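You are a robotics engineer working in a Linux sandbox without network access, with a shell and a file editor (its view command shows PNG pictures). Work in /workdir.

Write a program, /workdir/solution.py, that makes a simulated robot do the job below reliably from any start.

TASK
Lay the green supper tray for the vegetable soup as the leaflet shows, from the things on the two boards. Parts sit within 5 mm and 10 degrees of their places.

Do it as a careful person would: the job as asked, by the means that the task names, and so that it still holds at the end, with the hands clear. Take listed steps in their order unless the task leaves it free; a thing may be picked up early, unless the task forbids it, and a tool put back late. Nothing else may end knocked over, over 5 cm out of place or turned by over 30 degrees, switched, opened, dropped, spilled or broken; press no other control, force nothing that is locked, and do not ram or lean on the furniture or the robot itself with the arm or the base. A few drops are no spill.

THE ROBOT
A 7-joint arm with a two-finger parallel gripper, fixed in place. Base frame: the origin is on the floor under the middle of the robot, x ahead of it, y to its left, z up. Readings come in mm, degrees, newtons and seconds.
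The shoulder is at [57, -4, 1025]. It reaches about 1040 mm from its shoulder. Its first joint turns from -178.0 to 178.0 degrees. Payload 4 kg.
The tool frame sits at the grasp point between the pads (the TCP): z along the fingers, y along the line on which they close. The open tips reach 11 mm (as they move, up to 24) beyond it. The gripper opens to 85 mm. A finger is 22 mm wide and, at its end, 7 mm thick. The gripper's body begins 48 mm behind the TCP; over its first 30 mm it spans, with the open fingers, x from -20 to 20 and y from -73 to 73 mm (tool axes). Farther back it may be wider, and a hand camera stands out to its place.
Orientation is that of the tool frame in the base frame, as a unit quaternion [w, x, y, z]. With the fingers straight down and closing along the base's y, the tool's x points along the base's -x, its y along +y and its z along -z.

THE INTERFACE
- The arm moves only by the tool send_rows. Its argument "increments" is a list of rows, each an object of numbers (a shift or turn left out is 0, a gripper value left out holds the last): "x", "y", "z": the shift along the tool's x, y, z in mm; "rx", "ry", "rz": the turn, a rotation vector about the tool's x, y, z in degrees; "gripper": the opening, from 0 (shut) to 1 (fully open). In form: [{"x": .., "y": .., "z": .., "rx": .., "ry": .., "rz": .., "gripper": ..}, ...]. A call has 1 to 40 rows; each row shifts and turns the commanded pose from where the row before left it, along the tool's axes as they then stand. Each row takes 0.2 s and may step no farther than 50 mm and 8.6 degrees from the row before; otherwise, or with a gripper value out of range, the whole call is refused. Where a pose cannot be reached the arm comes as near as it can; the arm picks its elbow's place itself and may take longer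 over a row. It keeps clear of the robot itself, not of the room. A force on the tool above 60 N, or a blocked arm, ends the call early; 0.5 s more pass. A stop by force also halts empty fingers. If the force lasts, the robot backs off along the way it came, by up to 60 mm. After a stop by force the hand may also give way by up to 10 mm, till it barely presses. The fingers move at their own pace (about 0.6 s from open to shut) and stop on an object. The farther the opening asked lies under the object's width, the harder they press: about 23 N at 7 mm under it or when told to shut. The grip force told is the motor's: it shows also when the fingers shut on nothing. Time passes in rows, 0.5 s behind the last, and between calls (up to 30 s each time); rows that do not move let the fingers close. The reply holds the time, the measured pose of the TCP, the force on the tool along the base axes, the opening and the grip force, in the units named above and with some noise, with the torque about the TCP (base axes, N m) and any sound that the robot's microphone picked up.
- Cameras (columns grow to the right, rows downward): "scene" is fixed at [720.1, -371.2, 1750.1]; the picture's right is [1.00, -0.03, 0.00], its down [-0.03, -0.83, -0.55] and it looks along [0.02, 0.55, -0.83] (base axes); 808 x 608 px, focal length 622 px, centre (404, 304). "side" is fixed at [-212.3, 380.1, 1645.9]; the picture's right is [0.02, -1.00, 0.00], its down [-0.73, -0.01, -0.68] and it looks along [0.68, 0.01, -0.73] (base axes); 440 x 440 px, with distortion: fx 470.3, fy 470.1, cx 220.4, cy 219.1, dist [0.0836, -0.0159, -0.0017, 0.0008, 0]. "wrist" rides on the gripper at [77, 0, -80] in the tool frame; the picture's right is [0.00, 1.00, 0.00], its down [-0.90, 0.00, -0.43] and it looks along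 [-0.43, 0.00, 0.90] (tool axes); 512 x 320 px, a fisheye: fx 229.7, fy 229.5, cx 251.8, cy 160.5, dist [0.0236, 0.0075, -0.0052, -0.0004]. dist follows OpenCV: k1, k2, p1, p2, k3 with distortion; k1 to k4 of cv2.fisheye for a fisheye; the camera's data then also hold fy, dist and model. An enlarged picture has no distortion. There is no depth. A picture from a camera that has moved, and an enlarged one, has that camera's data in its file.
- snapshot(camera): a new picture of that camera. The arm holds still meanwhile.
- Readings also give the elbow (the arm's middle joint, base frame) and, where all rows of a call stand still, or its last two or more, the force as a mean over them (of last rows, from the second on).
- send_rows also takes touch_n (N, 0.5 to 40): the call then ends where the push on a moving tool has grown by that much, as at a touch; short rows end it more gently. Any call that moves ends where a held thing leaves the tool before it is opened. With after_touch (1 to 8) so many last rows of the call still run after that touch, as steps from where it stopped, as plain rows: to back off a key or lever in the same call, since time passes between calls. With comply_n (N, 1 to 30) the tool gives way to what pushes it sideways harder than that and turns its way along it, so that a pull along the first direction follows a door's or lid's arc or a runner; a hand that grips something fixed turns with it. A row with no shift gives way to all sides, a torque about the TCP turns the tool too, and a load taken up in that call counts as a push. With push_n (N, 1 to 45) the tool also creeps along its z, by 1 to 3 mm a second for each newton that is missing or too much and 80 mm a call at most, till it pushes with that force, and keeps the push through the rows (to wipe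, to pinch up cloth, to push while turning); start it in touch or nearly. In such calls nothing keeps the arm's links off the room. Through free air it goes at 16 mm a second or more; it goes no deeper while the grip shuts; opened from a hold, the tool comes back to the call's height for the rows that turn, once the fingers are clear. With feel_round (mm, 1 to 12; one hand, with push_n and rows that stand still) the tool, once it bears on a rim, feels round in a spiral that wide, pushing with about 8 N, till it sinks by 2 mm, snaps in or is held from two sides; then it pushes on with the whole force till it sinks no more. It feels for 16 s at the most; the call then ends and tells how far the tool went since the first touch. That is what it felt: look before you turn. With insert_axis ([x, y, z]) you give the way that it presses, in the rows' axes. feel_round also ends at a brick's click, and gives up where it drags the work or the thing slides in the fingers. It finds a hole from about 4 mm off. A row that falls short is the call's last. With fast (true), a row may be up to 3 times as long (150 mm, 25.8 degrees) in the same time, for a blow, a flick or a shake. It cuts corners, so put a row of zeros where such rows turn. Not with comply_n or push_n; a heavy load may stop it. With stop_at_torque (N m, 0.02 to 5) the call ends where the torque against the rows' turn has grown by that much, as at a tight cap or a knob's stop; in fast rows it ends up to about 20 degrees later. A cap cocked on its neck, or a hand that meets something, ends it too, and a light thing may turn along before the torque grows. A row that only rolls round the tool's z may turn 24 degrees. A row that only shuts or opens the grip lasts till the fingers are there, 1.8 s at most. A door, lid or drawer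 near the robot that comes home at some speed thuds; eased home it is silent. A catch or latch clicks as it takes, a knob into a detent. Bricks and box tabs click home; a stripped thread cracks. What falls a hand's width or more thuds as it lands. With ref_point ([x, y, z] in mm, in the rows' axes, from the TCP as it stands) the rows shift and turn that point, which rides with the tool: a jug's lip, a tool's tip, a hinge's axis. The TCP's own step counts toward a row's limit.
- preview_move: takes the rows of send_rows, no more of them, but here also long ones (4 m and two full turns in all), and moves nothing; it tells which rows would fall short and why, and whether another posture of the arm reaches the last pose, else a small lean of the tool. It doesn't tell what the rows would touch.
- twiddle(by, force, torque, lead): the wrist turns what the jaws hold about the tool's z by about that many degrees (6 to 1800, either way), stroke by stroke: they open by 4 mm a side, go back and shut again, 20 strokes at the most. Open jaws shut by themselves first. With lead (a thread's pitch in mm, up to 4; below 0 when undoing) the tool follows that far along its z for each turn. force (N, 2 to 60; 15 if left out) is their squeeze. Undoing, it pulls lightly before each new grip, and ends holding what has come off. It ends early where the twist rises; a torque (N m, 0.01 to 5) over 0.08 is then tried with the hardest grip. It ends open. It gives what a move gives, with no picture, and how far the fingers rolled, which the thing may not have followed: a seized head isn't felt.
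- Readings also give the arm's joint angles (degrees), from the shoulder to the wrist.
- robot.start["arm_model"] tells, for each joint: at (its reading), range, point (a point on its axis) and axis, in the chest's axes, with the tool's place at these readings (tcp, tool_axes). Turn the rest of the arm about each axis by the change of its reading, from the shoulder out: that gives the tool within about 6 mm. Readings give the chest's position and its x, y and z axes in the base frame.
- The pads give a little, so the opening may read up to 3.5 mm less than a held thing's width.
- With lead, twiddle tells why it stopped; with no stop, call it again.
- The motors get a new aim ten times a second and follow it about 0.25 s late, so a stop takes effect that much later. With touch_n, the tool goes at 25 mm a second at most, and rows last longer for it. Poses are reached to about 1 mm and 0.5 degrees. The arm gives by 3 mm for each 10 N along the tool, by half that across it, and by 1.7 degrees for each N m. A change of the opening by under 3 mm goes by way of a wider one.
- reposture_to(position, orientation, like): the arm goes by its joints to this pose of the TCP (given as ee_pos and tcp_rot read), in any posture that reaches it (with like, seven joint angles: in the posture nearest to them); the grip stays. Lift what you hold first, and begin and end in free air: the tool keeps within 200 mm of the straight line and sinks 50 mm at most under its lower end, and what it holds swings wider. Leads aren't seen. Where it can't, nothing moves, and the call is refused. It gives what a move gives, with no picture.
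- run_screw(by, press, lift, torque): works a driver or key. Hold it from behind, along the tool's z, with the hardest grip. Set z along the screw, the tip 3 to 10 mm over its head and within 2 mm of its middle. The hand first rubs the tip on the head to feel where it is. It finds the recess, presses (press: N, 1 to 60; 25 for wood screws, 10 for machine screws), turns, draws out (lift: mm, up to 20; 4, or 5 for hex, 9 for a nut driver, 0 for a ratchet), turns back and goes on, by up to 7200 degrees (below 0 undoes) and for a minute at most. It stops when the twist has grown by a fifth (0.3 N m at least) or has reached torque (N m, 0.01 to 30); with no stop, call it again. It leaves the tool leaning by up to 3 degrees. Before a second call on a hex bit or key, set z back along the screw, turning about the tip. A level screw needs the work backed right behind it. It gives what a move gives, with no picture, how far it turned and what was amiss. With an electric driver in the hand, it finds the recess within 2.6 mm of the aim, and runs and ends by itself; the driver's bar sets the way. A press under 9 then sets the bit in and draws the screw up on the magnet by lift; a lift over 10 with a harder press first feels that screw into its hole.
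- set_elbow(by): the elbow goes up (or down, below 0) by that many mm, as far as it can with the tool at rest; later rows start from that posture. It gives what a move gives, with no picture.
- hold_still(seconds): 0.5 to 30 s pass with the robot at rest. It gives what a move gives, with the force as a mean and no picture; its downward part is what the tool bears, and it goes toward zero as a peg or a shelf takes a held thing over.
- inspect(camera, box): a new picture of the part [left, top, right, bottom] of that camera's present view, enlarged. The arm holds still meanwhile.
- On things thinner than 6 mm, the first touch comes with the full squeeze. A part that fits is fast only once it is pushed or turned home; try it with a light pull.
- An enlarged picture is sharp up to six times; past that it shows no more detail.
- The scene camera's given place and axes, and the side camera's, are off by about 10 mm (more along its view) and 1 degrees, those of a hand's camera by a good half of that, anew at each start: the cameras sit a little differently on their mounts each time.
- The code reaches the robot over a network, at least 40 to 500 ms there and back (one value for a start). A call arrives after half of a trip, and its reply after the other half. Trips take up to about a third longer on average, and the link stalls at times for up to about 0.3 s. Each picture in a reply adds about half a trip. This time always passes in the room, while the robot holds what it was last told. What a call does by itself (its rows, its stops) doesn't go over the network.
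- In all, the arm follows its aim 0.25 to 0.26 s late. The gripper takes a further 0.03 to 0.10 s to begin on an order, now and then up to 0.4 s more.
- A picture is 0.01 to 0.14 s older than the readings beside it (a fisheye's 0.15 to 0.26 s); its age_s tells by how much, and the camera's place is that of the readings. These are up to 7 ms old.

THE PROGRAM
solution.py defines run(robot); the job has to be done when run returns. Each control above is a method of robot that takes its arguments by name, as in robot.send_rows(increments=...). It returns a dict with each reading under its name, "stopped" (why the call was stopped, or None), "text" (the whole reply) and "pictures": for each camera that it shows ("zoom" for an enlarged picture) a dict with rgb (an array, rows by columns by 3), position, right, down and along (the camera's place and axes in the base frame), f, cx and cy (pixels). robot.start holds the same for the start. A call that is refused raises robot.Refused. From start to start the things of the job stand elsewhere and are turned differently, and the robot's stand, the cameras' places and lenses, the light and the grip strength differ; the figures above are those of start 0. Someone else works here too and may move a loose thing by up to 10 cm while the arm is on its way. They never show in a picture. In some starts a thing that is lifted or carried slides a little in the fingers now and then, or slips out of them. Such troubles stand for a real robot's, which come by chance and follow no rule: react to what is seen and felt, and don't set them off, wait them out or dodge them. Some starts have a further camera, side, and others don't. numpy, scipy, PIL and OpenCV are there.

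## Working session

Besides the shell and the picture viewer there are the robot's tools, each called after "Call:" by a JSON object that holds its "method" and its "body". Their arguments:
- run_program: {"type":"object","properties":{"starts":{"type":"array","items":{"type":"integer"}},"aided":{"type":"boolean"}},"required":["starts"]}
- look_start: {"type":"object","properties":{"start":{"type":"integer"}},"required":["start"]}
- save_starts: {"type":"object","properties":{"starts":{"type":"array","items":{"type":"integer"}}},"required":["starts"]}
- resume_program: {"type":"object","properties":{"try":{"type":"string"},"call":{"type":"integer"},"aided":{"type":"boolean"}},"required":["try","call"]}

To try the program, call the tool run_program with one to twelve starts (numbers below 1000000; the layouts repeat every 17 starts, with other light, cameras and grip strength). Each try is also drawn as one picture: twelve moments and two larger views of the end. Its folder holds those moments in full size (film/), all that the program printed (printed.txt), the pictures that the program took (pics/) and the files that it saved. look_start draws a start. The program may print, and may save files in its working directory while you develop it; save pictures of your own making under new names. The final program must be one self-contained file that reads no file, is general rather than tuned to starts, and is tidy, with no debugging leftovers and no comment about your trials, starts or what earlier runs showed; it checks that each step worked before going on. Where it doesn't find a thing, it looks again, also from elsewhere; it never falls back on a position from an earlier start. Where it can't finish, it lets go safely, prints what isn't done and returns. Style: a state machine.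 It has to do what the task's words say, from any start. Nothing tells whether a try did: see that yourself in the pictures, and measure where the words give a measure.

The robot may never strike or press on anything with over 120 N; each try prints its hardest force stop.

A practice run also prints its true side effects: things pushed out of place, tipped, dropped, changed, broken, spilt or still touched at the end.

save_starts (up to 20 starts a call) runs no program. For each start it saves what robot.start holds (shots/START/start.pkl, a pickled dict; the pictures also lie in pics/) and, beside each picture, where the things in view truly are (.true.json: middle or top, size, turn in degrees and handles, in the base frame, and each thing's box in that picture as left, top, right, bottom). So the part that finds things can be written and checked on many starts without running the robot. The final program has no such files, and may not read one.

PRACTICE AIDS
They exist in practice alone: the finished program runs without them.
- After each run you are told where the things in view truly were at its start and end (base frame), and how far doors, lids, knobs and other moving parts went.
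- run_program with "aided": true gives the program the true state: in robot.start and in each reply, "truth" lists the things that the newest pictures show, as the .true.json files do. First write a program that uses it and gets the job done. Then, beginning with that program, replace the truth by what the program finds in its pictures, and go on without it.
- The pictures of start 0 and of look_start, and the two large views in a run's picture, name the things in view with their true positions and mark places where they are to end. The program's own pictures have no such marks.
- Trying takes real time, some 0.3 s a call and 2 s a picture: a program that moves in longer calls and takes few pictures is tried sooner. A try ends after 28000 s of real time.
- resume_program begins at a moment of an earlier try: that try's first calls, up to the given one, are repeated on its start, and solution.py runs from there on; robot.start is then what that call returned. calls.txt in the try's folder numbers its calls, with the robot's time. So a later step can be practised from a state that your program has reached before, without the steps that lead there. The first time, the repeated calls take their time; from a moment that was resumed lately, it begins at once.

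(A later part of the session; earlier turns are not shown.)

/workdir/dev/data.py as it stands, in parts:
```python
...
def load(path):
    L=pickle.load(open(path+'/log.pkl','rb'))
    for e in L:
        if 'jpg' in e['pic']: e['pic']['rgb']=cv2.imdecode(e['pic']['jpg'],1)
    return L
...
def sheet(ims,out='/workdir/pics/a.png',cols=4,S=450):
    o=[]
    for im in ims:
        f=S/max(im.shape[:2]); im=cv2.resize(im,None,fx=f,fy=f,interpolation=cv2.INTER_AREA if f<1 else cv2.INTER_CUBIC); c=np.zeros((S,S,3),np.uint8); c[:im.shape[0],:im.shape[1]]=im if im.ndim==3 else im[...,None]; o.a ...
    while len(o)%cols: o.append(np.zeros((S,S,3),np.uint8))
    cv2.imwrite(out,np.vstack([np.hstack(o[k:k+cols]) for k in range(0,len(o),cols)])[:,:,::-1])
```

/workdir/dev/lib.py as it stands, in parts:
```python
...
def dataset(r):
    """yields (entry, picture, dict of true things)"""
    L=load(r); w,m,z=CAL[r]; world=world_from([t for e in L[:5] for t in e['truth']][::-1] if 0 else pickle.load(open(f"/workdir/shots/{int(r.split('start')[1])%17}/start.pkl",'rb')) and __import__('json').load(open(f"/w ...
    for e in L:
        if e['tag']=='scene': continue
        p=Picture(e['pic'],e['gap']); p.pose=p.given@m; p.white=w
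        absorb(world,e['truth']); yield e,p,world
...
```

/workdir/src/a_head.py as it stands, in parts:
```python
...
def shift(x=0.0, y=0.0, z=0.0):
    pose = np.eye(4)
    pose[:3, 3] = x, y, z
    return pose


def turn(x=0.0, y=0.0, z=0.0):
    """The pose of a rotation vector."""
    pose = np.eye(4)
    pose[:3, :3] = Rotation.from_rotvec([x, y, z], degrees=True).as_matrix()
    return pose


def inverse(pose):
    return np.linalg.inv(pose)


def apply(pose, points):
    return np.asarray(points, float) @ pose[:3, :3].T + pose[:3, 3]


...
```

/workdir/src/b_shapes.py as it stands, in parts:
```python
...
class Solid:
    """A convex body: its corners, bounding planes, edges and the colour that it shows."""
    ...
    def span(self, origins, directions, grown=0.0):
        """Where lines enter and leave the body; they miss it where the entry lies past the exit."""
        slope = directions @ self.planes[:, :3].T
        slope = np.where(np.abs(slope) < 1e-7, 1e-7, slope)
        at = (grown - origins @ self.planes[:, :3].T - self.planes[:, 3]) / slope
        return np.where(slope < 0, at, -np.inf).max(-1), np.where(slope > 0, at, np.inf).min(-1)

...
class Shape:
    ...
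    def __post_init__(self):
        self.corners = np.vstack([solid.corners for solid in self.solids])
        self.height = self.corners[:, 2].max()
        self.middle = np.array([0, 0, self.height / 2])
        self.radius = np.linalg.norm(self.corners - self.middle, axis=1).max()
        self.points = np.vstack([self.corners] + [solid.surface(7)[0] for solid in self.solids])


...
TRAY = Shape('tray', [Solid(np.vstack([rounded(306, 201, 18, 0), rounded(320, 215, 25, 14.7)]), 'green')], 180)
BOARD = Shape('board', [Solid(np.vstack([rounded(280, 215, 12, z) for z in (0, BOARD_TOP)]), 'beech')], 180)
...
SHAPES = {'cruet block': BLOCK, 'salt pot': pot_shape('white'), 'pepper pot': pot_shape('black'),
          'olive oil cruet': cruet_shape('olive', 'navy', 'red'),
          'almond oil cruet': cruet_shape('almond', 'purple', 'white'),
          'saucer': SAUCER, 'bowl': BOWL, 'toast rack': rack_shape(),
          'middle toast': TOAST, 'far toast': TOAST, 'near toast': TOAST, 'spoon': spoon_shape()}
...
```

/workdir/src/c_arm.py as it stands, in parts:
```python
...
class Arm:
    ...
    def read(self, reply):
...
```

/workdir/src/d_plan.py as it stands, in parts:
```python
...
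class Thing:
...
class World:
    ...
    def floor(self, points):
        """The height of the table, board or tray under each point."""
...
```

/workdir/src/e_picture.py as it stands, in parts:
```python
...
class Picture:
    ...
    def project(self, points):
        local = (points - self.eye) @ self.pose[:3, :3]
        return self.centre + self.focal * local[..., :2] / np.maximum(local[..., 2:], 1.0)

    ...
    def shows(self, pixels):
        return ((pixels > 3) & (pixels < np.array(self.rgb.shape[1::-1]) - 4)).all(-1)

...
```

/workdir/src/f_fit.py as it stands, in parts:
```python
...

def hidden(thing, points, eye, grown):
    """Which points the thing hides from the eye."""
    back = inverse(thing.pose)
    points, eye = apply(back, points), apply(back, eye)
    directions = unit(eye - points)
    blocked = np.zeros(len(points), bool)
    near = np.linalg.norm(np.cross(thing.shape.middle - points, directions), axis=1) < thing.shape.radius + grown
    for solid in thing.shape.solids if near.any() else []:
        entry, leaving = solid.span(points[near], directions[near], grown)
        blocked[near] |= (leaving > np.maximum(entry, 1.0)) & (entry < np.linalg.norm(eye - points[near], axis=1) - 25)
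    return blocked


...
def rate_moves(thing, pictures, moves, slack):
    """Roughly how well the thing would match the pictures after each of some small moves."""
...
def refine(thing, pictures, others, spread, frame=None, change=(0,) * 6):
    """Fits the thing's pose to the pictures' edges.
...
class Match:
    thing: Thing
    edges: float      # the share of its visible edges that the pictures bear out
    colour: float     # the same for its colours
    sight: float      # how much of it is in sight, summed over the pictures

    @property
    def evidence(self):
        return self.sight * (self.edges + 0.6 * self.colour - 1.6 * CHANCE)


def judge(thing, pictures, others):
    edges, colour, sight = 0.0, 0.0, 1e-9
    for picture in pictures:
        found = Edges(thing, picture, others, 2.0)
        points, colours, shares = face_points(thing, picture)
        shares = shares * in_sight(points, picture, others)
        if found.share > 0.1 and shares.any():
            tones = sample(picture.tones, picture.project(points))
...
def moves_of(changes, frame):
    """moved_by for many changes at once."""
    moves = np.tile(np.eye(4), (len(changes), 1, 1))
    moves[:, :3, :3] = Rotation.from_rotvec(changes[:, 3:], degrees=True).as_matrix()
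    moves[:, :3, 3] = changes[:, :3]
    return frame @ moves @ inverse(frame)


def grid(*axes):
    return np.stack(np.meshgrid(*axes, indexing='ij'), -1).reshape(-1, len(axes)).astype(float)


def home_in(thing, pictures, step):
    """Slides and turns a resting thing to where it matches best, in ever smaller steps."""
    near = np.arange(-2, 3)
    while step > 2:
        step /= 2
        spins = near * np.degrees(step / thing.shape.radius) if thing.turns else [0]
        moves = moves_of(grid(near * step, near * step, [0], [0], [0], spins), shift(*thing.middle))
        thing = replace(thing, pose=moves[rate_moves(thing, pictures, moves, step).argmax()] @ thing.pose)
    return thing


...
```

```bash
cd /workdir; cat dev/aided_job.py dev/survey_job.py dev/lib.py dev/data.py dev/build.sh; cat dev/t_search.py
```

```text
import pickle

NAMES={'cruet block':'cruet block','salt pot':'salt pot','pepper pot':'pepper pot','olive oil cruet':'olive oil cruet','almond oil cruet':'almond oil cruet','yellow saucer':'saucer','yellow bowl':'bowl','toast rack':'toast rack','yellow spoon':'spoon'}
def true_pose(t,shape):
    c=t['centre']; z=c[2]-(11 if shape.kind=='spoon' else t['size'][2]/2)
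    return shift(c[0],c[1],z)@turn(z=t['yaw']-(90 if shape.kind=='rack' else 0))
def absorb(world,truth):
    for t in truth:
        n=NAMES.get(t['name'])
        if t['name']=='green supper tray': world.tray=Thing('tray',TRAY,true_pose(t,TRAY))
        elif n: world.parts[n]=Thing(n,SHAPES[n],true_pose(t,SHAPES[n])) if n not in world.parts else world.parts[n]; world.parts[n].pose=true_pose(t,SHAPES[n]); world.parts[n].t=t
        elif t['name']=='toast half':
            ts=[world.parts[k] for k in ('near toast','middle toast','far toast') if k in world.parts]
            if len(ts)<3: k=('near toast','middle toast','far toast')[len(ts)]; world.parts[k]=Thing(k,TOAST,true_pose(t,TOAST)); world.parts[k].t=t
            else:
                b=min(ts,key=lambda q:np.linalg.norm(q.middle-t['centre'])); b.pose=true_pose(t,TOAST); b.t=t
def world_from(truth):
    w=World(730.); absorb(w,truth)
    s=w.parts['saucer'].pose; b=w.parts['cruet block'].pose
    w.boards=[Thing('board',BOARD,s@shift(73,-38,-9)),Thing('board',BOARD,b@shift(25,-70,-9))]
    return w
def view_pose(target,dist,heading,pitch=25):
    best=None
    for dh in (0,-30,30,-60,60,-90,90,-120,120):
      for p in (pitch,pitch+10,pitch+20):
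        R=downward(heading+dh,p); T=shift(*(np.asarray(target)-apply(R@CAMERA_IN_TOOL,(0,0,dist))))@R
        if reach_margin(T)>5: return T
class Dev:
    def __init__(s,robot):
        s.robot=robot; s.arm=Arm(robot); s.log=[]; s.trace=[]; s.cur=None; s.world=world_from(robot.start['truth'])
        read=s.arm.read
        def rd(reply):
            read(reply)
            extra=[l for l in reply['text'].split('\n') if not l.startswith(('time','ee_pos','tcp_rot','contact_f','moment','finger_gap','grasp_f','joint','elbow','chest','stopped in row','mean force'))]
            if extra or (reply['stopped'] and 'as much as was asked' not in reply['stopped']): print('   !!',reply['time'],reply['stopped'],extra,reply['ee_pos'])
            s.trace.append((reply['time'],s.cur,s.arm.tool.copy(),reply['finger_gap'],reply['truth']))
            s.t=reply['time']
        s.arm.read=rd
    def look(s,tag,P=None,half=100):
        if P is None: box=[76,0,436,320]
        else:
            q=apply(inverse(s.arm.tool@CAMERA_IN_TOOL),P); r=np.hypot(q[0],q[1]); c=np.array([252,160])+230*np.arctan2(r,q[2])*q[:2]/max(r,1e-6); h=230*np.arctan(half/np.linalg.norm(q))
            box=[int(v) for v in (max(0,c[0]-h),max(0,c[1]-h),min(512,c[0]+h),min(320,c[1]+h))]
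        rep=s.robot.inspect(camera='wrist',box=box); pic=dict(rep['pictures']['zoom']); pic['jpg']=cv2.imencode('.jpg',pic.pop('rgb'),[1,97,cv2.IMWRITE_JPEG_SAMPLING_FACTOR,cv2.IMWRITE_JPEG_SAMPLING_FACTOR_444])[1]
        old={n:t.pose.copy() for n,t in s.world.parts.items()}; old['tray']=s.world.tray.pose
        absorb(s.world,rep['truth'])
        for n,t in list(s.world.parts.items())+[('tray',s.world.tray)]:
            if distance(old[n],t.pose)>2.5 and (n!=s.cur or tag.endswith(('view','pre'))): print('   MOVED',n,(t.pose[:3,3]-old[n][:3,3]).round(1),round(yaw(t.pose)-yaw(old[n])),'at',tag,s.t)
        s.log.append(dict(tag=tag,pic=pic,tool=s.arm.tool.copy(),gap=s.arm.gap,truth=rep['truth']))
    def st(s,tag,th=None):
        a=s.arm; x=''
        if th is not None: x=f"inhand {apply(inverse(a.tool),th.t['centre']).round(1)} yaw {wrap(th.t['yaw']-yaw(a.tool)):.0f} tilt {th.t['tilt']} c {th.t['centre']}"
        print(f'  {tag} t={s.t} gap {a.gap} sq {a.squeeze} F {a.force} err {(a.tool[:3,3]-a.aim[:3,3]).round(1)} j {np.round(a.joints).astype(int).tolist()}',x)
    def travel(s,goal,pts,without=None,speed=220):
        way=Relief(s.world,without).route(s.arm.aim,goal,pts)
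        if min(reach_margin(p) for p in way)<-8: print('   REACH',[round(reach_margin(p)) for p in way])
        return s.arm.move(*way,speed=speed)
    def step(s,name):
        a,w=s.arm,s.world; th=w.parts[name]; s.cur=name; hand=lambda:hand_shape(round(a.gap)).points
        s.travel(view_pose(th.middle,230,bearing(th.middle)),hand()); s.look(name+' view',th.middle,130)
        plan=plans_for(w,th,w.place_of(name))[0]; g=plan.grasp; plan.pick=th.pose@g.tool; plan.place=w.place_of(name)@plan.twist@g.tool
        print(name,'score',round(plan.score,1),'pick',np.round(hand_angles(plan.pick)[0]),hand_angles(plan.pick)[1].round(),'place',np.round(hand_angles(plan.place)[0]),hand_angles(plan.place)[1].round())
        a.open_to(g.opening)
        def hover(pick):
            b=pick@shift(z=-g.slide); low=apply(b,hand())[:,2].min()
            return shift(z=max(10,th.pose[2,3]+th.shape.height+12-low))@b,b
        pre,b=hover(plan.pick); s.travel(pre,hand())
        for _ in range(3):
            was=th.pose.copy(); s.look(name+' pre',th.middle,th.shape.radius+25)
            if distance(was,th.pose)<3: break
            plan=plans_for(w,th,w.place_of(name))[0]; g=plan.grasp; plan.pick=th.pose@g.tool; plan.place=w.place_of(name)@plan.twist@g.tool; pre,b=hover(plan.pick); s.travel(pre,hand())
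        pick=th.pose@g.tool; pre,b=hover(pick); a.settle(pre)
        ok=a.feel(b,5,4)
        if g.slide and ok: a.settle(b); ok=a.feel(pick,3,4)
        s.st('down %s'%ok,th); s.look(name+' around',th.middle,th.shape.radius+15); s.st('around',th)
        a.open_to(7.5 if th.shape.kind=='toast' else 0); s.st('shut')
        held=inverse(a.tool)@th.pose
        if g.slide:
            held=inverse(g.tool); lean=angle_between(-g.tool[:3,2],UP); piv=apply(g.tool,(0,0,fingertip(3)-6)); ax=unit(np.cross(UP,piv))
            rimp=unit(piv*[1,1,0])*61+[0,0,18.3]; mid=apply(g.tool,(0,0,fingertip(3)-12))
            held=inverse(g.tool)@shift(*mid)@turn(*(ax*-(90-SAUCER_SLOPE-lean)))@shift(*-rimp)
        a.move(shift(z=30)@a.aim,speed=80); s.look(name+' lifted',apply(a.tool@held,th.shape.middle),th.shape.radius+15); s.st('lifted',th)
        spin=plan.twist
        goal=w.place_of(name)@spin
        place=goal@inverse(held); final=place
        if g.slide:
            final=goal@g.tool; tilted=final@held; foot=-unit(piv*[1,1,0])*SAUCER_FOOT
            place=shift(*(apply(goal,foot)-apply(tilted,foot)))@final
        depth={'pot':20.5,'cruet':20.5,'toast':25}.get(th.shape.kind,8)
        pts=np.vstack([hand(),apply(held,th.shape.points)])
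        over=shift(z=depth+6)@place
        if a.gap<max(1.5,g.width*.4): print('   LOST at lift'); raise KeyError
        over=shift(z=10)@over; pts=np.vstack([pts,apply(inverse(a.tool)@shift(z=-8)@a.tool@held,th.shape.points)])
        if not s.travel(over,pts,th,150): print('   LOST on way',a.tool[:3,3].round(),a.gap); raise KeyError
        a.settle(over); th.pose=a.tool@held
        s.look(name+' over',apply(a.tool@held,th.shape.middle),th.shape.radius+25); s.st('over',th)
        if a.gap<max(1.5,g.width*.4): print('   LOST over'); raise KeyError
        dz=(apply(a.tool@held,th.shape.middle)-th.t['centre']); print('   slid',dz.round(1))
        if np.linalg.norm(dz)>2.5 and not g.slide: place=shift(*dz)@place; a.move(shift(*dz*[1,1,0])@a.aim)
        ok=a.feel(shift(z=3)@place,2.5,3) and a.feel(shift(z=-4)@place,1,2.5)
        print('   touch',not ok,'at',(a.tool[:3,3]-place[:3,3]).round(1))
        s.look(name+' down',apply(a.tool@held,th.shape.middle),th.shape.radius+25); s.st('down',th)
        if g.slide:
            a.open_to(12); ps=between(a.aim,final,np.linspace(0,1,9)[1:]); a.send(ps,np.linspace(12,20,8)); a.move(final@shift(z=-g.slide),speed=50)
        else: a.open_to(release_opening(g))
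        s.st('open')
        th.pose=goal; low=apply(a.aim,hand())[:,2].min()
        a.move(shift(z=max(10,goal[2,3]+th.shape.height+12-low))@a.aim,speed=80)
        a.open_to(85) if 0 else None
        s.travel(view_pose(th.middle,230,hand_angles(a.aim)[0]),hand()); a.open_to(85); s.look(name+' check',th.middle,130)
        e=inverse(w.tray.pose)@th.pose; e0=inverse(w.tray.pose)@goal
        print('   RESULT',name,(e[:3,3]-e0[:3,3]).round(1),round(wrap(yaw(e)-yaw(e0))),'tilt',th.t['tilt'])
def run(robot):
    d=Dev(robot); a=d.arm; d.cur=None; c=d.world.tray.pose[:3,3]; az=bearing(c)
    try:
        a.reposture(view_pose(c,340,az)); d.st('home'); a.move(a.aim); d.look('survey')
        for da,dh,p in ((-30,-20,25),(0,-70,0),(0,70,10),(32,30,25)):
            a.move(view_pose(apply(turn(z=da),c)*[1+abs(da)/250,1+abs(da)/250,1],330,az+dh,p)); d.look('survey')
        for name in LEAFLET:
            for k in range(3):
                try:
                    d.step(name); break
                except KeyError:
                    th=d.world.parts[name]; P=a.tool[:3,3]*[1,1,0]+[0,0,745]
                    a.move(shift(z=max(0,900-a.aim[2,3]))@a.aim); a.open_to(85); a.move(view_pose(P,280,bearing(P))); d.look('lost'); print('   NOW',th.t)
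                    if th.t['tilt']>(30 if name=='spoon' else 15):
                        d.look('lying',th.t['centre'],100); a.move(view_pose(th.t['centre'],230,bearing(P)+60,5)); d.look('lying',th.t['centre'],100); break
            if abs(a.joints[2])>40: 
                a.reposture(shift(z=max(0,950-a.aim[2,3]))@a.aim); d.st('repost')
        a.move(view_pose(c,340,az)); d.look('end')
    finally: pickle.dump(d.log,open('log.pkl','wb')); pickle.dump(d.trace,open('trace.pkl','wb'))

def run(robot):
    d=Dev(robot); a=d.arm; c=d.world.tray.pose[:3,3]; az=bearing(c)
    sc=robot.inspect(camera='scene',box=[0,0,808,608])['pictures']['zoom']; sc=dict(sc); sc['jpg']=cv2.imencode('.jpg',sc.pop('rgb'),[1,95])[1]
    a.reposture(view_pose(c,340,az)); a.move(a.aim); d.look('survey')
    for da,dh,p in ((-30,-20,25),(0,-70,0),(0,70,10),(32,30,25)):
        a.move(view_pose(apply(turn(z=da),c)*[1+abs(da)/250,1+abs(da)/250,1],330,az+dh,p)); d.look('survey')
    for b in d.world.boards:
        a.move(view_pose(b.middle,310,yaw(b.pose)+90)); d.look('board',b.middle,190)
    d.log.append(dict(tag='scene',pic=sc,tool=None,gap=85,truth=robot.start['truth']))
    pickle.dump(d.log,open('log.pkl','wb'))
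import glob as _g
for _f in sorted(_g.glob('/workdir/src/[a-z]_*.py')): exec(compile(open(_f).read(),_f,'exec'))
_s=open('/workdir/dev/aided_job.py').read(); exec(_s[:_s.index('def view_pose')])
from dev.data import *
import time
CAL=pickle.load(open('/workdir/dev/calib.pkl','rb'))
def full_pose(t,shape):
    return true_pose(t,shape)
def dataset(r):
    """yields (entry, picture, dict of true things)"""
    L=load(r); w,m,z=CAL[r]; world=world_from([t for e in L[:5] for t in e['truth']][::-1] if 0 else pickle.load(open(f"/workdir/shots/{int(r.split('start')[1])%17}/start.pkl",'rb')) and __import__('json').load(open(f"/workdir/shots/{int(r.split('start')[1])%17}/pics/000_scene.true.json"))['things'])
    for e in L:
        if e['tag']=='scene': continue
        p=Picture(e['pic'],e['gap']); p.pose=p.given@m; p.white=w
        absorb(world,e['truth']); yield e,p,world
def overlay(p,things,others=(),crop=None,up=1):
    im=cv2.resize(p.rgb,None,fx=up,fy=up,interpolation=cv2.INTER_CUBIC)
    for th in things:
        E=Edges(th,p,[o for o in others if o.name!=th.name],2.0); q=E.weights(0,E.tolerance).max(1) if len(E.points) else []
        for (x,y),s in zip((p.project(E.points)+.5)*up-.5,q): cv2.circle(im,(int(x*8),int(y*8)),8,(int(255*(1-s)),int(255*s),255*(s<.3).item()),-1,cv2.LINE_AA,3)
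    if crop is not None:
        c=(p.project(crop.middle)*up).astype(int); h=int(crop.shape.radius*1.25*p.scale(crop.middle)*up)
        im=cv2.getRectSubPix(im,(2*h,2*h),tuple(map(float,c)))
    return im
FLAT=(5,5,0,0,0,5)
import sys,pickle,glob,cv2,numpy as np
sys.path.insert(0,'/workdir')
def load(path):
    L=pickle.load(open(path+'/log.pkl','rb'))
    for e in L:
        if 'jpg' in e['pic']: e['pic']['rgb']=cv2.imdecode(e['pic']['jpg'],1)
    return L
SURVEYS=sorted(glob.glob('/workdir/runs/011_*'))
FULL=sorted(glob.glob('/workdir/runs/009_*')+glob.glob('/workdir/runs/010_*'))
def sheet(ims,out='/workdir/pics/a.png',cols=4,S=450):
    o=[]
    for im in ims:
        f=S/max(im.shape[:2]); im=cv2.resize(im,None,fx=f,fy=f,interpolation=cv2.INTER_AREA if f<1 else cv2.INTER_CUBIC); c=np.zeros((S,S,3),np.uint8); c[:im.shape[0],:im.shape[1]]=im if im.ndim==3 else im[...,None]; o.append(c)
    while len(o)%cols: o.append(np.zeros((S,S,3),np.uint8))
    cv2.imwrite(out,np.vstack([np.hstack(o[k:k+cols]) for k in range(0,len(o),cols)])[:,:,::-1])
#!/bin/sh
cd /workdir; cat src/[a-d]_*.py dev/aided_job.py > solution.py
from dev.lib import *
for r in SURVEYS[int(sys.argv[1])::int(sys.argv[2])]:
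    D=list(dataset(r)); P=[d[1] for d in D]; w=D[-1][2]; print(r[-7:]); flat=lambda s:np.full(len(s),730.)
    def rep(n,M,T,t):
        err=lambda m:min(np.linalg.norm(m.thing.middle-q.middle) for q in T)
        g=[m for m in M if err(m)<4]; b=[m for m in M if err(m)>=4]; f=lambda m:f'e{m.edges:.2f} c{m.colour:.2f} s{m.sight:.1f} ev{m.evidence:.2f} d{err(m):.1f}'
        print(f'  {n:17s}{time.time()-t:4.1f}s',len(g),f(g[-1]) if g else 'MISSED','|',f(b[0]) if b else '', 'BAD' if b and (not g or b[0].evidence>g[-1].evidence) else '',flush=True)
    t=time.time(); rep('tray',search(Thing('tray',TRAY,np.eye(4)),P[:5],[],flat,w.tray.middle+[40,30,0],190,3),[w.tray],t)
    t=time.time(); rep('board',search(Thing('b',BOARD,np.eye(4)),P[:5],[],flat,w.tray.middle,520,5),w.boards,t)
    for n in SHAPES:
        if n in ('far toast','near toast'): continue
        t=time.time(); M=[]
        for b,pp in zip(w.boards,([P[4],P[5]],[P[1],P[6]])): M+=search(Thing(n,SHAPES[n],np.eye(4)),pp,[],w.floor,b.middle,170,6 if 'middle' in n else 3)
        rep(n,sorted(M,key=lambda m:-m.evidence),[q for q in w.parts.values() if q.shape is SHAPES[n]],t)
```

```bash
cd /workdir; ls runs | tr '\n' ' '; ls start0/pics pics | head -80
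```

```text
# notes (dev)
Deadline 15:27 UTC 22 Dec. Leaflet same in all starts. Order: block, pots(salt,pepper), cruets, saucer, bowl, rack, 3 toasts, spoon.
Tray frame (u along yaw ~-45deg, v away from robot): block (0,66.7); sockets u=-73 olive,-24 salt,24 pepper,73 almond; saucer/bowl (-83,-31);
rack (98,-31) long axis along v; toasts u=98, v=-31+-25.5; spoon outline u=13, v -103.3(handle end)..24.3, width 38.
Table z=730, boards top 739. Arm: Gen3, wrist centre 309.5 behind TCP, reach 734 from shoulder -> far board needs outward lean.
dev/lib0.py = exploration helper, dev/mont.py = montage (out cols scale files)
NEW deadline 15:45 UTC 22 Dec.
Pixel convention: subtract 0.5 from cx,cy. wrist inspect -> 512x512 pinhole, same axes, off-centre cx,cy. Arm settles ~1 s after a move: add still rows before pictures.
snapshot/inspect replies hold no readings. Commanded pose persists between calls (track it); never command unreachable poses.
Mount calibration from cloth patches (dev/cam.py calibrate) residual .15mm; start0 mount = [-.85,-.65,-9.1,.11,.14,-.12]
Geometry: block 200x54x26 sockets d38.5 (u=+-73) d33.5 (+-24) depth~20.5; rack base 90x54x6, 4 fins 11.7 wide pitch 25.5, chamfer from z24 to ridge 3 wide at z31;
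toast 96x11x58 (sides +-45.5, +-47.5 at z45, top arc), ribs on board 62x8x14; cruet r18 z0-70, r9 z91-102, cap r10.6 z102-116, label z31-59; pot r15.5 z0-50, r12.5 z58, top 61;
bowl r52 z54 foot r24; saucer r61 z20; spoon lies bowl-up, handle end down on board.
001_start0 003_start0 004_start0 005_start16 005_start2 005_start6 006_start0 007_start0 008_start0 009_start0 009_start6 010_start1 010_start2 010_start3 010_start4 011_start22 011_start24 011_start25 011_start26 011_start27 011_start28 011_start29 011_start30 011_start31 011_start32 pics:
a.png
b.png
m0.png
m1.png
m2.png
plan2.png
plan6.png
plan_avg.png

start0/pics:
000_scene.json
000_scene.png
000_side.json
000_side.png
000_wrist.json
000_wrist.png
```

View /workdir/start0/pics/000_scene.png

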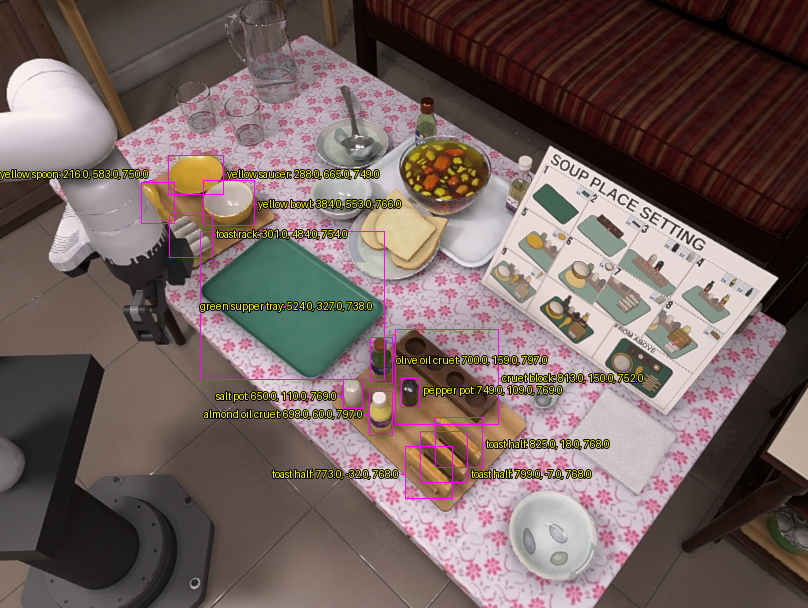

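```bash
cd /workdir; python -c "
from dev.data import *
L=load(SURVEYS[0]); sheet([e['pic']['rgb'] for e in L],cols=4,S=480)
for e in L: print(e['tag'],e['pic']['rgb'].shape,round(e['pic']['f']),np.round(e['pic']['position']),np.round(e['pic']['along'],2))
"
```

```text
survey (512, 512, 3) 209 [ 542.  299. 1070.] [-0.01 -0.01 -1.  ]
survey (512, 512, 3) 209 [ 694.  -11. 1061.] [-0.01 -0.   -1.  ]
survey (512, 512, 3) 209 [ 647.  204. 1029.] [-0.32  0.28 -0.9 ]
survey (512, 512, 3) 209 [ 527.  385. 1049.] [ 0.04 -0.27 -0.96]
survey (512, 512, 3) 209 [ 341.  612. 1061.] [-0.   -0.01 -1.  ]
board (512, 512, 3) 375 [ 291.  571. 1046.] [-0.01 -0.01 -1.  ]
board (512, 512, 3) 375 [ 780.   66. 1046.] [-0.   -0.01 -1.  ]
scene (608, 808, 3) 594 [ 726. -367. 1779.] [-0.03  0.54 -0.84]
```

View /workdir/pics/a.png

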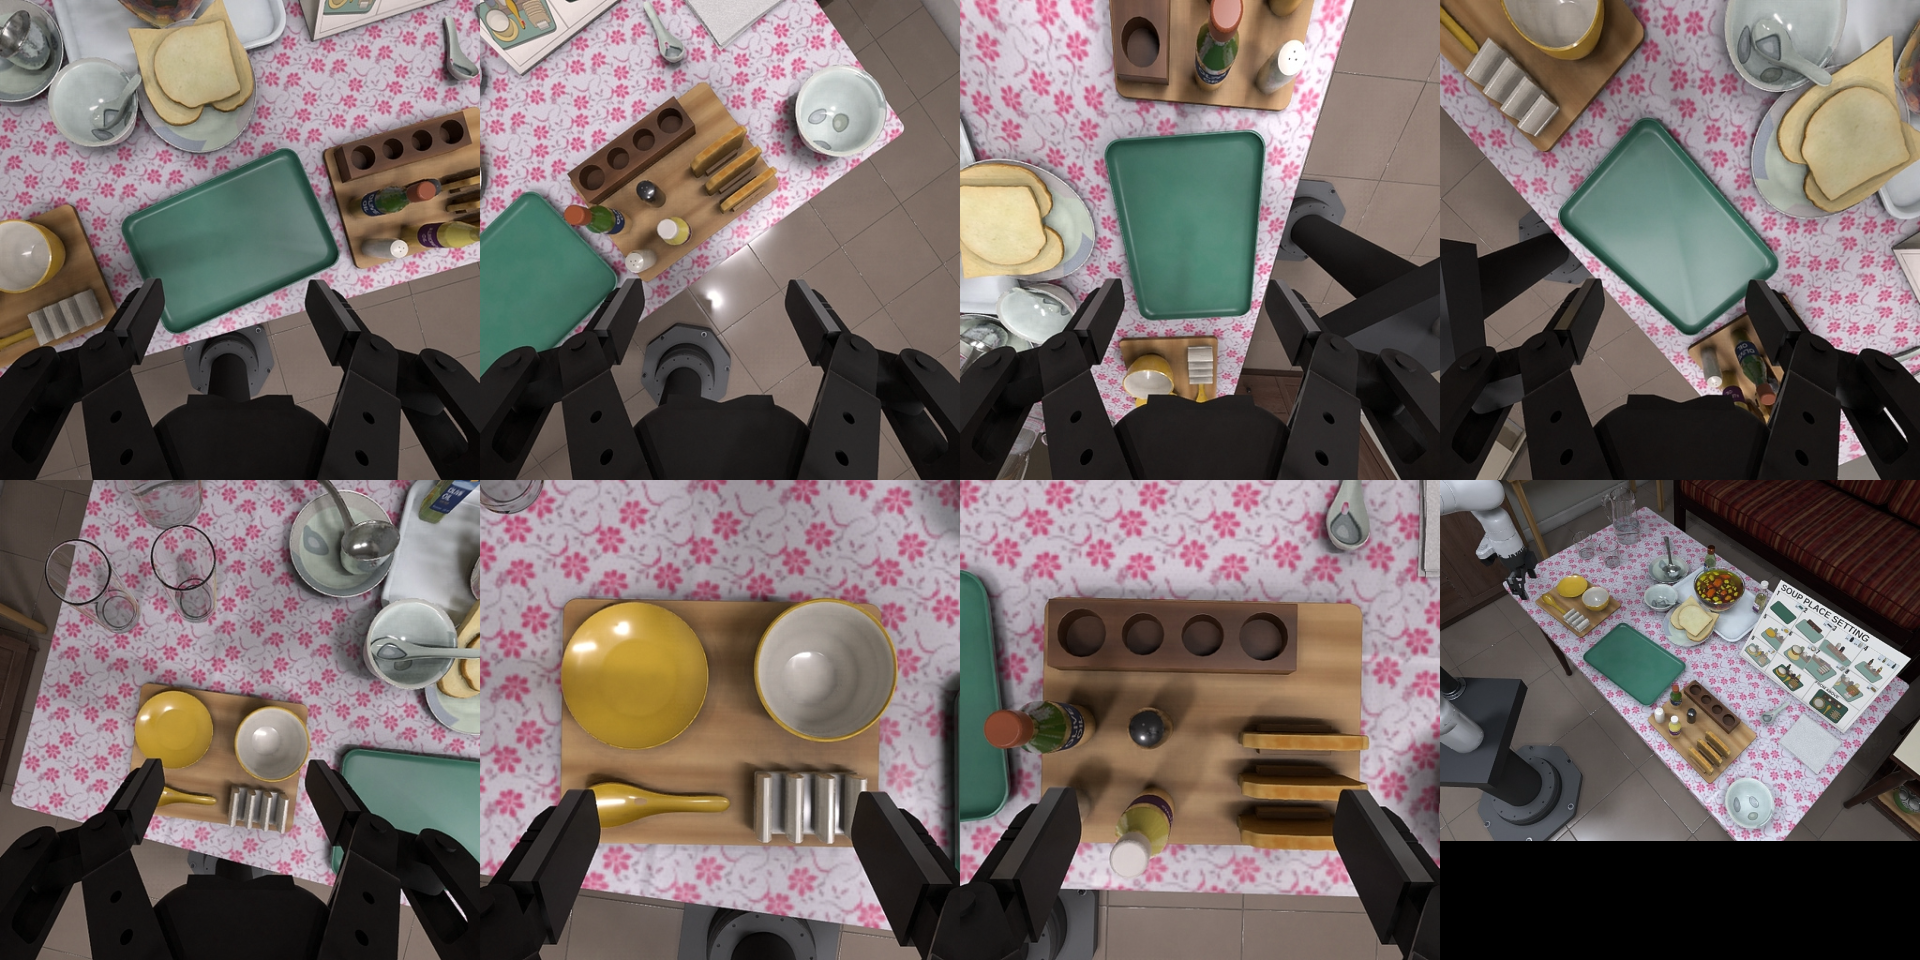

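```bash
cd /workdir; ls runs/010_start1 | head -20; du -sh runs; df -h /workdir | tail -1; tail -5 runs/010_start1/calls.txt | cut -c1-200; grep -h -A3 "LOST" runs/009_*/printed.txt runs/010_*/printed.txt | cut -c1-220 | head -40; grep -h "left the tool" runs/009_*/printed.txt runs/010_*/printed.txt | cut -c1-260
```

```text
calls.txt
film
film.png
log.pkl
pics
printed.txt
solution.py
trace.pkl
443M	runs
/dev/vda        252G  1.9G   80G   3% /
319 616.2 s send_rows
320 617.7 s send_rows
321 617.8 s inspect
322 619.9 s send_rows
323 620.1 s inspect
   LOST
   !! 446.8 None ['mean force: [-0.03, 0.07, 0.2]']
[{'name': 'green supper tray', 'centre': [524.0, 327.0, 738.0], 'size': [320.0, 215.0, 16.0], 'yaw': -41.0, 'tilt': 0, 'foot_top_z': [730.0, 746.0]}, {'name': 'cruet block', 'centre': [569.0, 379.0, 747.0], 'size': [200.
--
   LOST
   !! 305.1 None ['mean force: [-0.23, 0.42, 0.33]']
[{'name': 'green supper tray', 'centre': [529.0, 310.0, 738.0], 'size': [320.0, 215.0, 16.0], 'yaw': -41.0, 'tilt': 0, 'foot_top_z': [730.0, 746.0]}, {'name': 'cruet block', 'centre': [575.0, 362.0, 747.0], 'size': [200.
--
   LOST on way [476. 325. 853.] 0.2
   NOW {'name': 'toast rack', 'centre': [366.0, 397.0, 763.0], 'size': [54.0, 90.0, 31.0], 'yaw': 60.0, 'tilt': 11, 'foot_top_z': [739.0, 787.0]}
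toast rack score 33.1 pick -30.0 [-5. -9.  0.] place 43.0 [ 7. -7.  0.]
  down True t=432.9 gap 68.3 sq 0.1 F [ 0.   0.3 -0.6] err [-0.7 -0.6 -0.1] j [84, 50, 41, 97, -30, 44, -62] inhand [ 0.  -0.8 12.8] yaw 90 tilt 11 c [366.0, 397.0, 763.0]
--
   LOST at lift
   NOW {'name': 'cruet block', 'centre': [787.0, 129.0, 752.0], 'size': [200.0, 54.0, 26.0], 'yaw': -44.0, 'tilt': 0, 'foot_top_z': [739.0, 765.0]}
cruet block score 24.2 pick -44.0 [-14. -14.   0.] place -46.0 [-14. -14.   0.]
  down True t=83.2 gap 66.0 sq 0.1 F [0.5 0.2 0.4] err [-0.8  1.2 -1.4] j [20, 71, 16, 37, 2, 62, -60] inhand [-34.1   0.2   7.9] yaw -0 tilt 0 c [787.0, 129.0, 752.0]
--
   LOST at lift
   NOW {'name': 'toast rack', 'centre': [269.0, 487.0, 754.0], 'size': [54.0, 90.0, 31.0], 'yaw': 42.0, 'tilt': 0, 'foot_top_z': [739.0, 770.0]}
toast rack score 32.5 pick -48.0 [-7. -7.  0.] place 45.0 [ 7. -7.  0.]
  down True t=492.4 gap 67.7 sq 0.2 F [ 0.2  0.4 -0.1] err [-0.3 -0.6  0.1] j [77, 51, 10, 83, 2, 51, -120] inhand [-0.5 -0.6 12.9] yaw 90 tilt 0 c [269.0, 487.0, 754.0]
   !! 431.1 stopped in row 7: the held thing left the tool; the commanded pose is now the measured one ['mean force: [-0.04, 0.07, 0.29]']
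   !! 295.9 stopped in row 8: the held thing left the tool; the commanded pose is now the measured one []
   !! 409.2 stopped in row 18: the held thing left the tool; the commanded pose is now the measured one [] [476.2, 325.1, 853.0]
   !! 57.3 stopped in row 7: the held thing left the tool; the commanded pose is now the measured one [] [809.8, 108.0, 803.3]
   !! 461.8 stopped in row 7: the held thing left the tool; the commanded pose is now the measured one [] [268.5, 488.1, 797.7]
```

```bash
cd /workdir; python - <<'EOF'
s=open('src/f_fit.py').read()
a=s.index('def home_in(')
s=s[:a]+'''def home_in(thing, pictures, spread, frame=None):
    """Takes the thing to where it matches best, by ever smaller moves; spread is that of the first ones."""
    spread = np.array(spread, float)
    while (size := max(*spread[:3], *np.radians(spread[3:]) * thing.shape.radius)) > 0.7:
        moves = moves_of(SCATTER * spread, shift(*thing.middle) if frame is None else frame)
        thing = replace(thing, pose=moves[rate_moves(thing, pictures, moves, size / 2).argmax()] @ thing.pose)
        spread *= 0.6
    return thing


def track(thing, pictures, others, spread, frame=None):
    """The best match of a thing close to its expected pose."""
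    starts = [thing, home_in(thing, pictures, spread, frame)]
    near, far = (judge(refine(start, pictures, others, spread, frame), pictures, others) for start in starts)
    return far if far.quality > near.quality + 0.02 else near


def vacant(spots, things, room):
    """Which spots have that much room beside the things."""
    free = np.ones(len(spots), bool)
    for thing in things:
        entry, leaving = thing.shape.hull.span(apply(inverse(thing.pose), spots), thing.pose[2, :3], room)
        free &= entry > leaving
    return free


def search(thing, pictures, others, floor, centre, radius, keep=6):
    """The best match of a thing that rests, turned anyhow, within a radius of the centre.

    floor gives the height that it would rest on at each spot, or NaN where it cannot be.
    """
    step = max(5.0, thing.shape.radius / 8)
    spins = np.arange(0, thing.period, np.degrees(step / thing.shape.radius)) if thing.turns else [0]
    tiles = int(np.ceil(radius / max(90, thing.shape.radius)))
    half = radius / tiles
    inner = grid(*[np.arange(step / 2 - half, half, step)] * 2, [0])
    middle = thing.middle
    rise = middle[2] - apply(thing.pose, thing.shape.corners)[:, 2].min()
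    seeds = []
    for tile in grid(*[np.arange(half - radius, radius, 2 * half)] * 2, [0]) + centre:
        spots = tile + inner
        spots[:, 2] = floor(spots) + rise
        spots = spots[np.isfinite(spots[:, 2])]
        if not len(spots):
            continue
        tile = np.median(spots, axis=0)
        showing = [picture for picture in pictures if picture.shows(picture.project(spots)).mean() > 0.2]
        moves = moves_of(np.pad(spots - tile, ((0, 0), (0, 3))), np.eye(4))
        for spin in spins:
            trial = replace(thing, pose=shift(*tile) @ turn(z=spin) @ shift(*-middle) @ thing.pose)
            scores = rate_moves(trial, showing, moves, step / 2)
            seeds += [(scores[k], spots[k], moves[k] @ trial.pose) for k in np.argsort(-scores)[:40]]
    chosen, matches = [], [Match(thing, 0.0, 0.0, 0.0)]
    for score, spot, pose in sorted(seeds, key=lambda seed: -seed[0]):
        if score > 0 and len(chosen) < keep and all(np.linalg.norm(spot - other) > 2 * step for other in chosen):
            chosen.append(spot)
            trial = replace(thing, pose=pose)
            spread = np.array([step, step, 0, 0, 0, np.degrees(step / thing.shape.radius) * thing.turns]) * 0.7
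            matches.append(judge(refine(home_in(trial, pictures, spread), pictures, others, trial.sliding),
                                 pictures, others))
    return max(matches, key=lambda match: (match.good, match.evidence))
'''
s=s.replace('''def hidden(thing''','''SCATTER = np.vstack([np.zeros(6), np.random.default_rng(0).normal(size=(400, 6))])


def hidden(thing''',1).replace('pictures\n\nSCATTER','pictures\n\nSCATTER')
s=s.replace('''    @property
    def evidence(self):
        return self.sight * (self.edges + 0.6 * self.colour - 1.6 * CHANCE)
''','''    @property
    def quality(self):
        return (self.edges + 0.6 * self.colour) / 1.6

    @property
    def evidence(self):
        return self.sight * (self.quality - CHANCE)

    @property
    def good(self):
        return self.quality > 0.47 and self.edges > 0.4 and self.colour > 0.22 and self.sight > 0.2
''')
open('src/f_fit.py','w').write(s)
s=open('src/b_shapes.py').read()
s=s.replace('''        self.height = self.corners''','''        self.hull = Solid(self.corners)
        self.height = self.corners''')
open('src/b_shapes.py','w').write(s)
EOF
cat > dev/t_search.py <<'EOF'
from dev.lib import *
for r in SURVEYS[int(sys.argv[1])::int(sys.argv[2])]:
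    D=list(dataset(r)); P=[d[1] for d in D]; w=D[-1][2]; out=[r[-7:]]
    def rep(n,m,T,t):
        err=min(np.linalg.norm(m.thing.middle-q.middle) for q in T)
        out.append(f'{n[:6]} {m.edges:.2f}/{m.colour:.2f}/{m.sight:.1f} d{err:.1f} {time.time()-t:.0f}s'+('' if err<4 and m.good else ' <<<<<'+str(m.good)))
    t=time.time(); rep('tray',search(Thing('tray',TRAY,np.eye(4)),P[:5],[],lambda s:np.full(len(s),730.),w.tray.middle+[40,30,0],190,3),[w.tray],t)
    F=[w.tray]
    for k in range(2):
        t=time.time(); m=search(Thing('b',BOARD,np.eye(4)),P[:5],[],lambda s:np.where(vacant(s,F,90),730.,np.nan),w.tray.middle,520,6); rep('board',m,w.boards,t); F.append(m.thing)
    F=[]
    for n in sorted(SHAPES,key=lambda n:-SHAPES[n].hull.corners[:,:2].std()*SHAPES[n].height):
        t=time.time(); M=[]
        for b,pp in zip(w.boards,([P[4],P[5],P[3]],[P[1],P[6],P[2]])): M.append(search(Thing(n,SHAPES[n],np.eye(4)),pp,F,lambda s:np.where(vacant(s,F,8)&~vacant(s,[b],0),w.floor(s),np.nan),b.middle,170,4))
        m=max(M,key=lambda m:(m.good,m.evidence)); F.append(m.thing)
        rep(n,m,[q for q in w.parts.values() if q.shape is SHAPES[n]],t)
    print(' | '.join(out),flush=True)
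EOF
export OMP_NUM_THREADS=1; (python -m dev.t_search 0 2 > /tmp/a.txt &  python -m dev.t_search 1 2 > /tmp/b.txt; wait); cat /tmp/a.txt /tmp/b.txt
```

```text
start22 | tray 0.57/0.91/3.5 d1.8 7s | board 0.63/0.51/2.6 d0.4 8s | board 0.64/0.40/2.6 d1.3 8s | cruet  0.82/0.75/2.3 d0.3 6s | bowl 0.75/0.80/2.5 d0.1 2s | middle 0.56/0.80/1.8 d0.8 4s | far to 0.47/0.78/2.0 d0.1 4s | near t 0.59/0.64/1.7 d2.7 4s | olive  0.67/0.70/2.9 d0.9 2s | almond 0.69/0.92/2.0 d0.9 2s | toast  0.59/0.81/2.9 d0.7 6s | spoon 0.92/0.81/1.7 d2.4 7s | saucer 0.88/0.90/1.9 d0.6 2s | salt p 0.57/0.68/2.2 d1.2 2s | pepper 0.65/0.57/2.0 d1.3 3s
start25 | tray 0.62/0.93/3.5 d1.1 7s | board 0.63/0.49/2.7 d1.8 11s | board 0.61/0.39/2.9 d0.7 11s | cruet  0.82/0.78/2.3 d1.3 6s | bowl 0.72/0.80/2.5 d0.8 3s | middle 0.57/0.81/1.9 d1.0 5s | far to 0.47/0.78/2.0 d1.1 6s | near t 0.53/0.66/1.7 d1.2 4s | olive  0.61/0.76/2.9 d1.0 2s | almond 0.63/0.89/2.0 d1.3 2s | toast  0.57/0.83/2.8 d1.2 7s | spoon 0.85/0.82/2.1 d2.9 7s | saucer 0.85/0.89/2.0 d1.0 2s | salt p 0.64/0.70/2.2 d0.9 2s | pepper 0.59/0.58/2.0 d1.3 2s
start27 | tray 0.71/0.92/3.5 d0.9 5s | board 0.65/0.50/2.6 d0.2 8s | board 0.71/0.38/2.5 d2.3 9s | cruet  0.83/0.73/2.4 d0.5 5s | bowl 0.70/0.80/2.5 d1.0 2s | middle 0.68/0.85/1.9 d1.3 4s | far to 0.58/0.81/2.0 d1.7 4s | near t 0.64/0.62/1.6 d1.4 4s | olive  0.63/0.70/2.9 d1.2 2s | almond 0.73/0.90/2.0 d1.4 3s | toast  0.58/0.80/2.9 d0.7 8s | spoon 0.87/0.74/1.6 d1.2 9s | saucer 0.86/0.90/1.9 d0.6 3s | salt p 0.57/0.59/2.1 d0.7 3s | pepper 0.68/0.61/2.0 d0.7 4s
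start29 | tray 0.60/0.91/3.6 d1.0 7s | board 0.59/0.51/2.6 d1.3 9s | board 0.65/0.40/2.7 d0.2 9s | cruet  0.79/0.73/2.3 d0.6 6s | bowl 0.72/0.80/2.6 d0.9 3s | middle 0.61/0.81/1.9 d0.1 6s | far to 0.54/0.78/2.0 d0.7 6s | near t 0.60/0.66/1.7 d1.2 6s | olive  0.60/0.71/2.9 d0.7 3s | almond 0.69/0.89/2.0 d0.9 3s | toast  0.54/0.77/2.8 d1.2 8s | spoon 0.14/0.94/2.0 d126.0 8s <<<<<False | saucer 0.84/0.89/1.7 d0.7 3s | salt p 0.57/0.68/1.9 d0.8 3s | pepper 0.62/0.63/2.0 d0.9 2s
start31 | tray 0.62/0.91/3.6 d1.0 5s | board 0.65/0.41/2.7 d1.7 11s | board 0.60/0.53/2.5 d0.2 9s | cruet  0.84/0.78/2.3 d0.2 7s | bowl 0.73/0.82/2.5 d0.9 3s | middle 0.64/0.84/1.9 d0.8 6s | far to 0.54/0.82/2.0 d0.9 5s | near t 0.62/0.69/1.6 d2.2 5s | olive  0.63/0.74/2.7 d0.7 3s | almond 0.72/0.90/2.0 d0.6 3s | toast  0.55/0.82/2.9 d0.6 8s | spoon 0.87/0.81/1.7 d1.6 8s | saucer 0.86/0.88/2.0 d0.8 3s | salt p 0.53/0.72/2.2 d0.5 3s | pepper 0.65/0.66/2.0 d0.8 2s
start24 | tray 0.58/0.93/3.5 d0.5 6s | board 0.65/0.53/2.5 d0.5 8s | board 0.65/0.35/2.5 d0.6 8s | cruet  0.81/0.72/2.2 d0.6 5s | bowl 0.71/0.80/2.5 d0.4 2s | middle 0.60/0.80/1.8 d1.0 4s | far to 0.46/0.82/2.0 d0.3 4s | near t 0.60/0.64/1.6 d2.1 4s | olive  0.63/0.73/2.6 d0.6 2s | almond 0.64/0.88/2.0 d0.4 2s | toast  0.50/0.80/2.8 d1.1 5s | spoon 0.86/0.78/1.8 d2.1 6s | saucer 0.84/0.90/2.0 d0.6 2s | salt p 0.62/0.69/2.3 d0.8 2s | pepper 0.63/0.54/2.0 d0.8 3s
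start26 | tray 0.54/0.89/3.6 d1.1 6s | board 0.62/0.51/2.8 d1.4 12s | board 0.57/0.39/2.9 d1.1 9s | cruet  0.78/0.75/2.3 d0.8 6s | bowl 0.72/0.81/2.5 d0.9 2s | middle 0.55/0.80/1.9 d1.4 5s | far to 0.46/0.82/2.0 d2.0 4s | near t 0.58/0.66/1.6 d2.7 5s | olive  0.61/0.70/2.9 d0.7 2s | almond 0.64/0.88/2.0 d0.3 2s | toast  0.54/0.82/2.8 d0.6 6s | spoon 0.83/0.82/2.0 d2.6 7s | saucer 0.81/0.90/2.0 d0.7 2s | salt p 0.58/0.70/2.3 d0.7 2s | pepper 0.57/0.54/2.0 d1.1 2s
start28 | tray 0.49/0.92/3.5 d2.0 5s | board 0.61/0.50/2.5 d2.7 9s | board 0.58/0.36/2.8 d1.9 9s | cruet  0.78/0.80/2.2 d1.3 5s | bowl 0.75/0.80/2.8 d0.7 2s | middle 0.73/0.78/1.9 d2.0 4s | far to 0.61/0.82/2.0 d2.2 4s | near t 0.55/0.66/1.7 d2.8 6s | olive  0.64/0.70/2.4 d1.3 3s | almond 0.73/0.82/2.0 d1.5 2s | toast  0.50/0.80/2.9 d1.3 8s | spoon 0.89/0.78/2.2 d2.2 8s | saucer 0.81/0.88/2.2 d0.7 2s | salt p 0.49/0.67/2.0 d1.9 3s | pepper 0.52/0.62/2.0 d1.0 3s
start30 | tray 0.51/0.93/3.6 d1.1 7s | board 0.52/0.51/2.8 d0.7 11s | board 0.59/0.39/2.6 d1.6 8s | cruet  0.74/0.78/2.3 d1.0 6s | bowl 0.70/0.81/2.5 d1.4 3s | middle 0.56/0.84/1.9 d0.4 6s | far to 0.45/0.81/2.0 d1.1 6s | near t 0.59/0.70/1.6 d1.7 6s | olive  0.64/0.71/2.9 d1.0 3s | almond 0.62/0.89/2.0 d0.5 3s | toast  0.54/0.81/2.8 d0.9 8s | spoon 0.90/0.77/2.1 d1.2 8s | saucer 0.90/0.89/2.0 d0.5 3s | salt p 0.53/0.70/2.3 d0.6 3s | pepper 0.55/0.56/2.0 d0.7 2s
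start32 | tray 0.49/0.91/3.5 d1.4 6s | board 0.62/0.53/2.6 d0.5 11s | board 0.51/0.38/2.9 d1.9 9s <<<<<False | cruet  0.78/0.78/2.1 d0.5 6s | bowl 0.67/0.81/2.5 d0.8 3s | middle 0.53/0.81/1.9 d1.6 5s | far to 0.46/0.80/2.0 d1.6 6s | near t 0.54/0.65/1.6 d2.3 5s | olive  0.54/0.74/2.4 d0.6 3s | almond 0.60/0.90/2.0 d0.6 2s | toast  0.49/0.81/2.8 d0.7 7s | spoon 0.84/0.81/2.2 d1.3 7s | saucer 0.81/0.90/2.0 d1.6 2s | salt p 0.59/0.69/2.3 d1.0 2s | pepper 0.57/0.57/2.0 d0.6 2s
```

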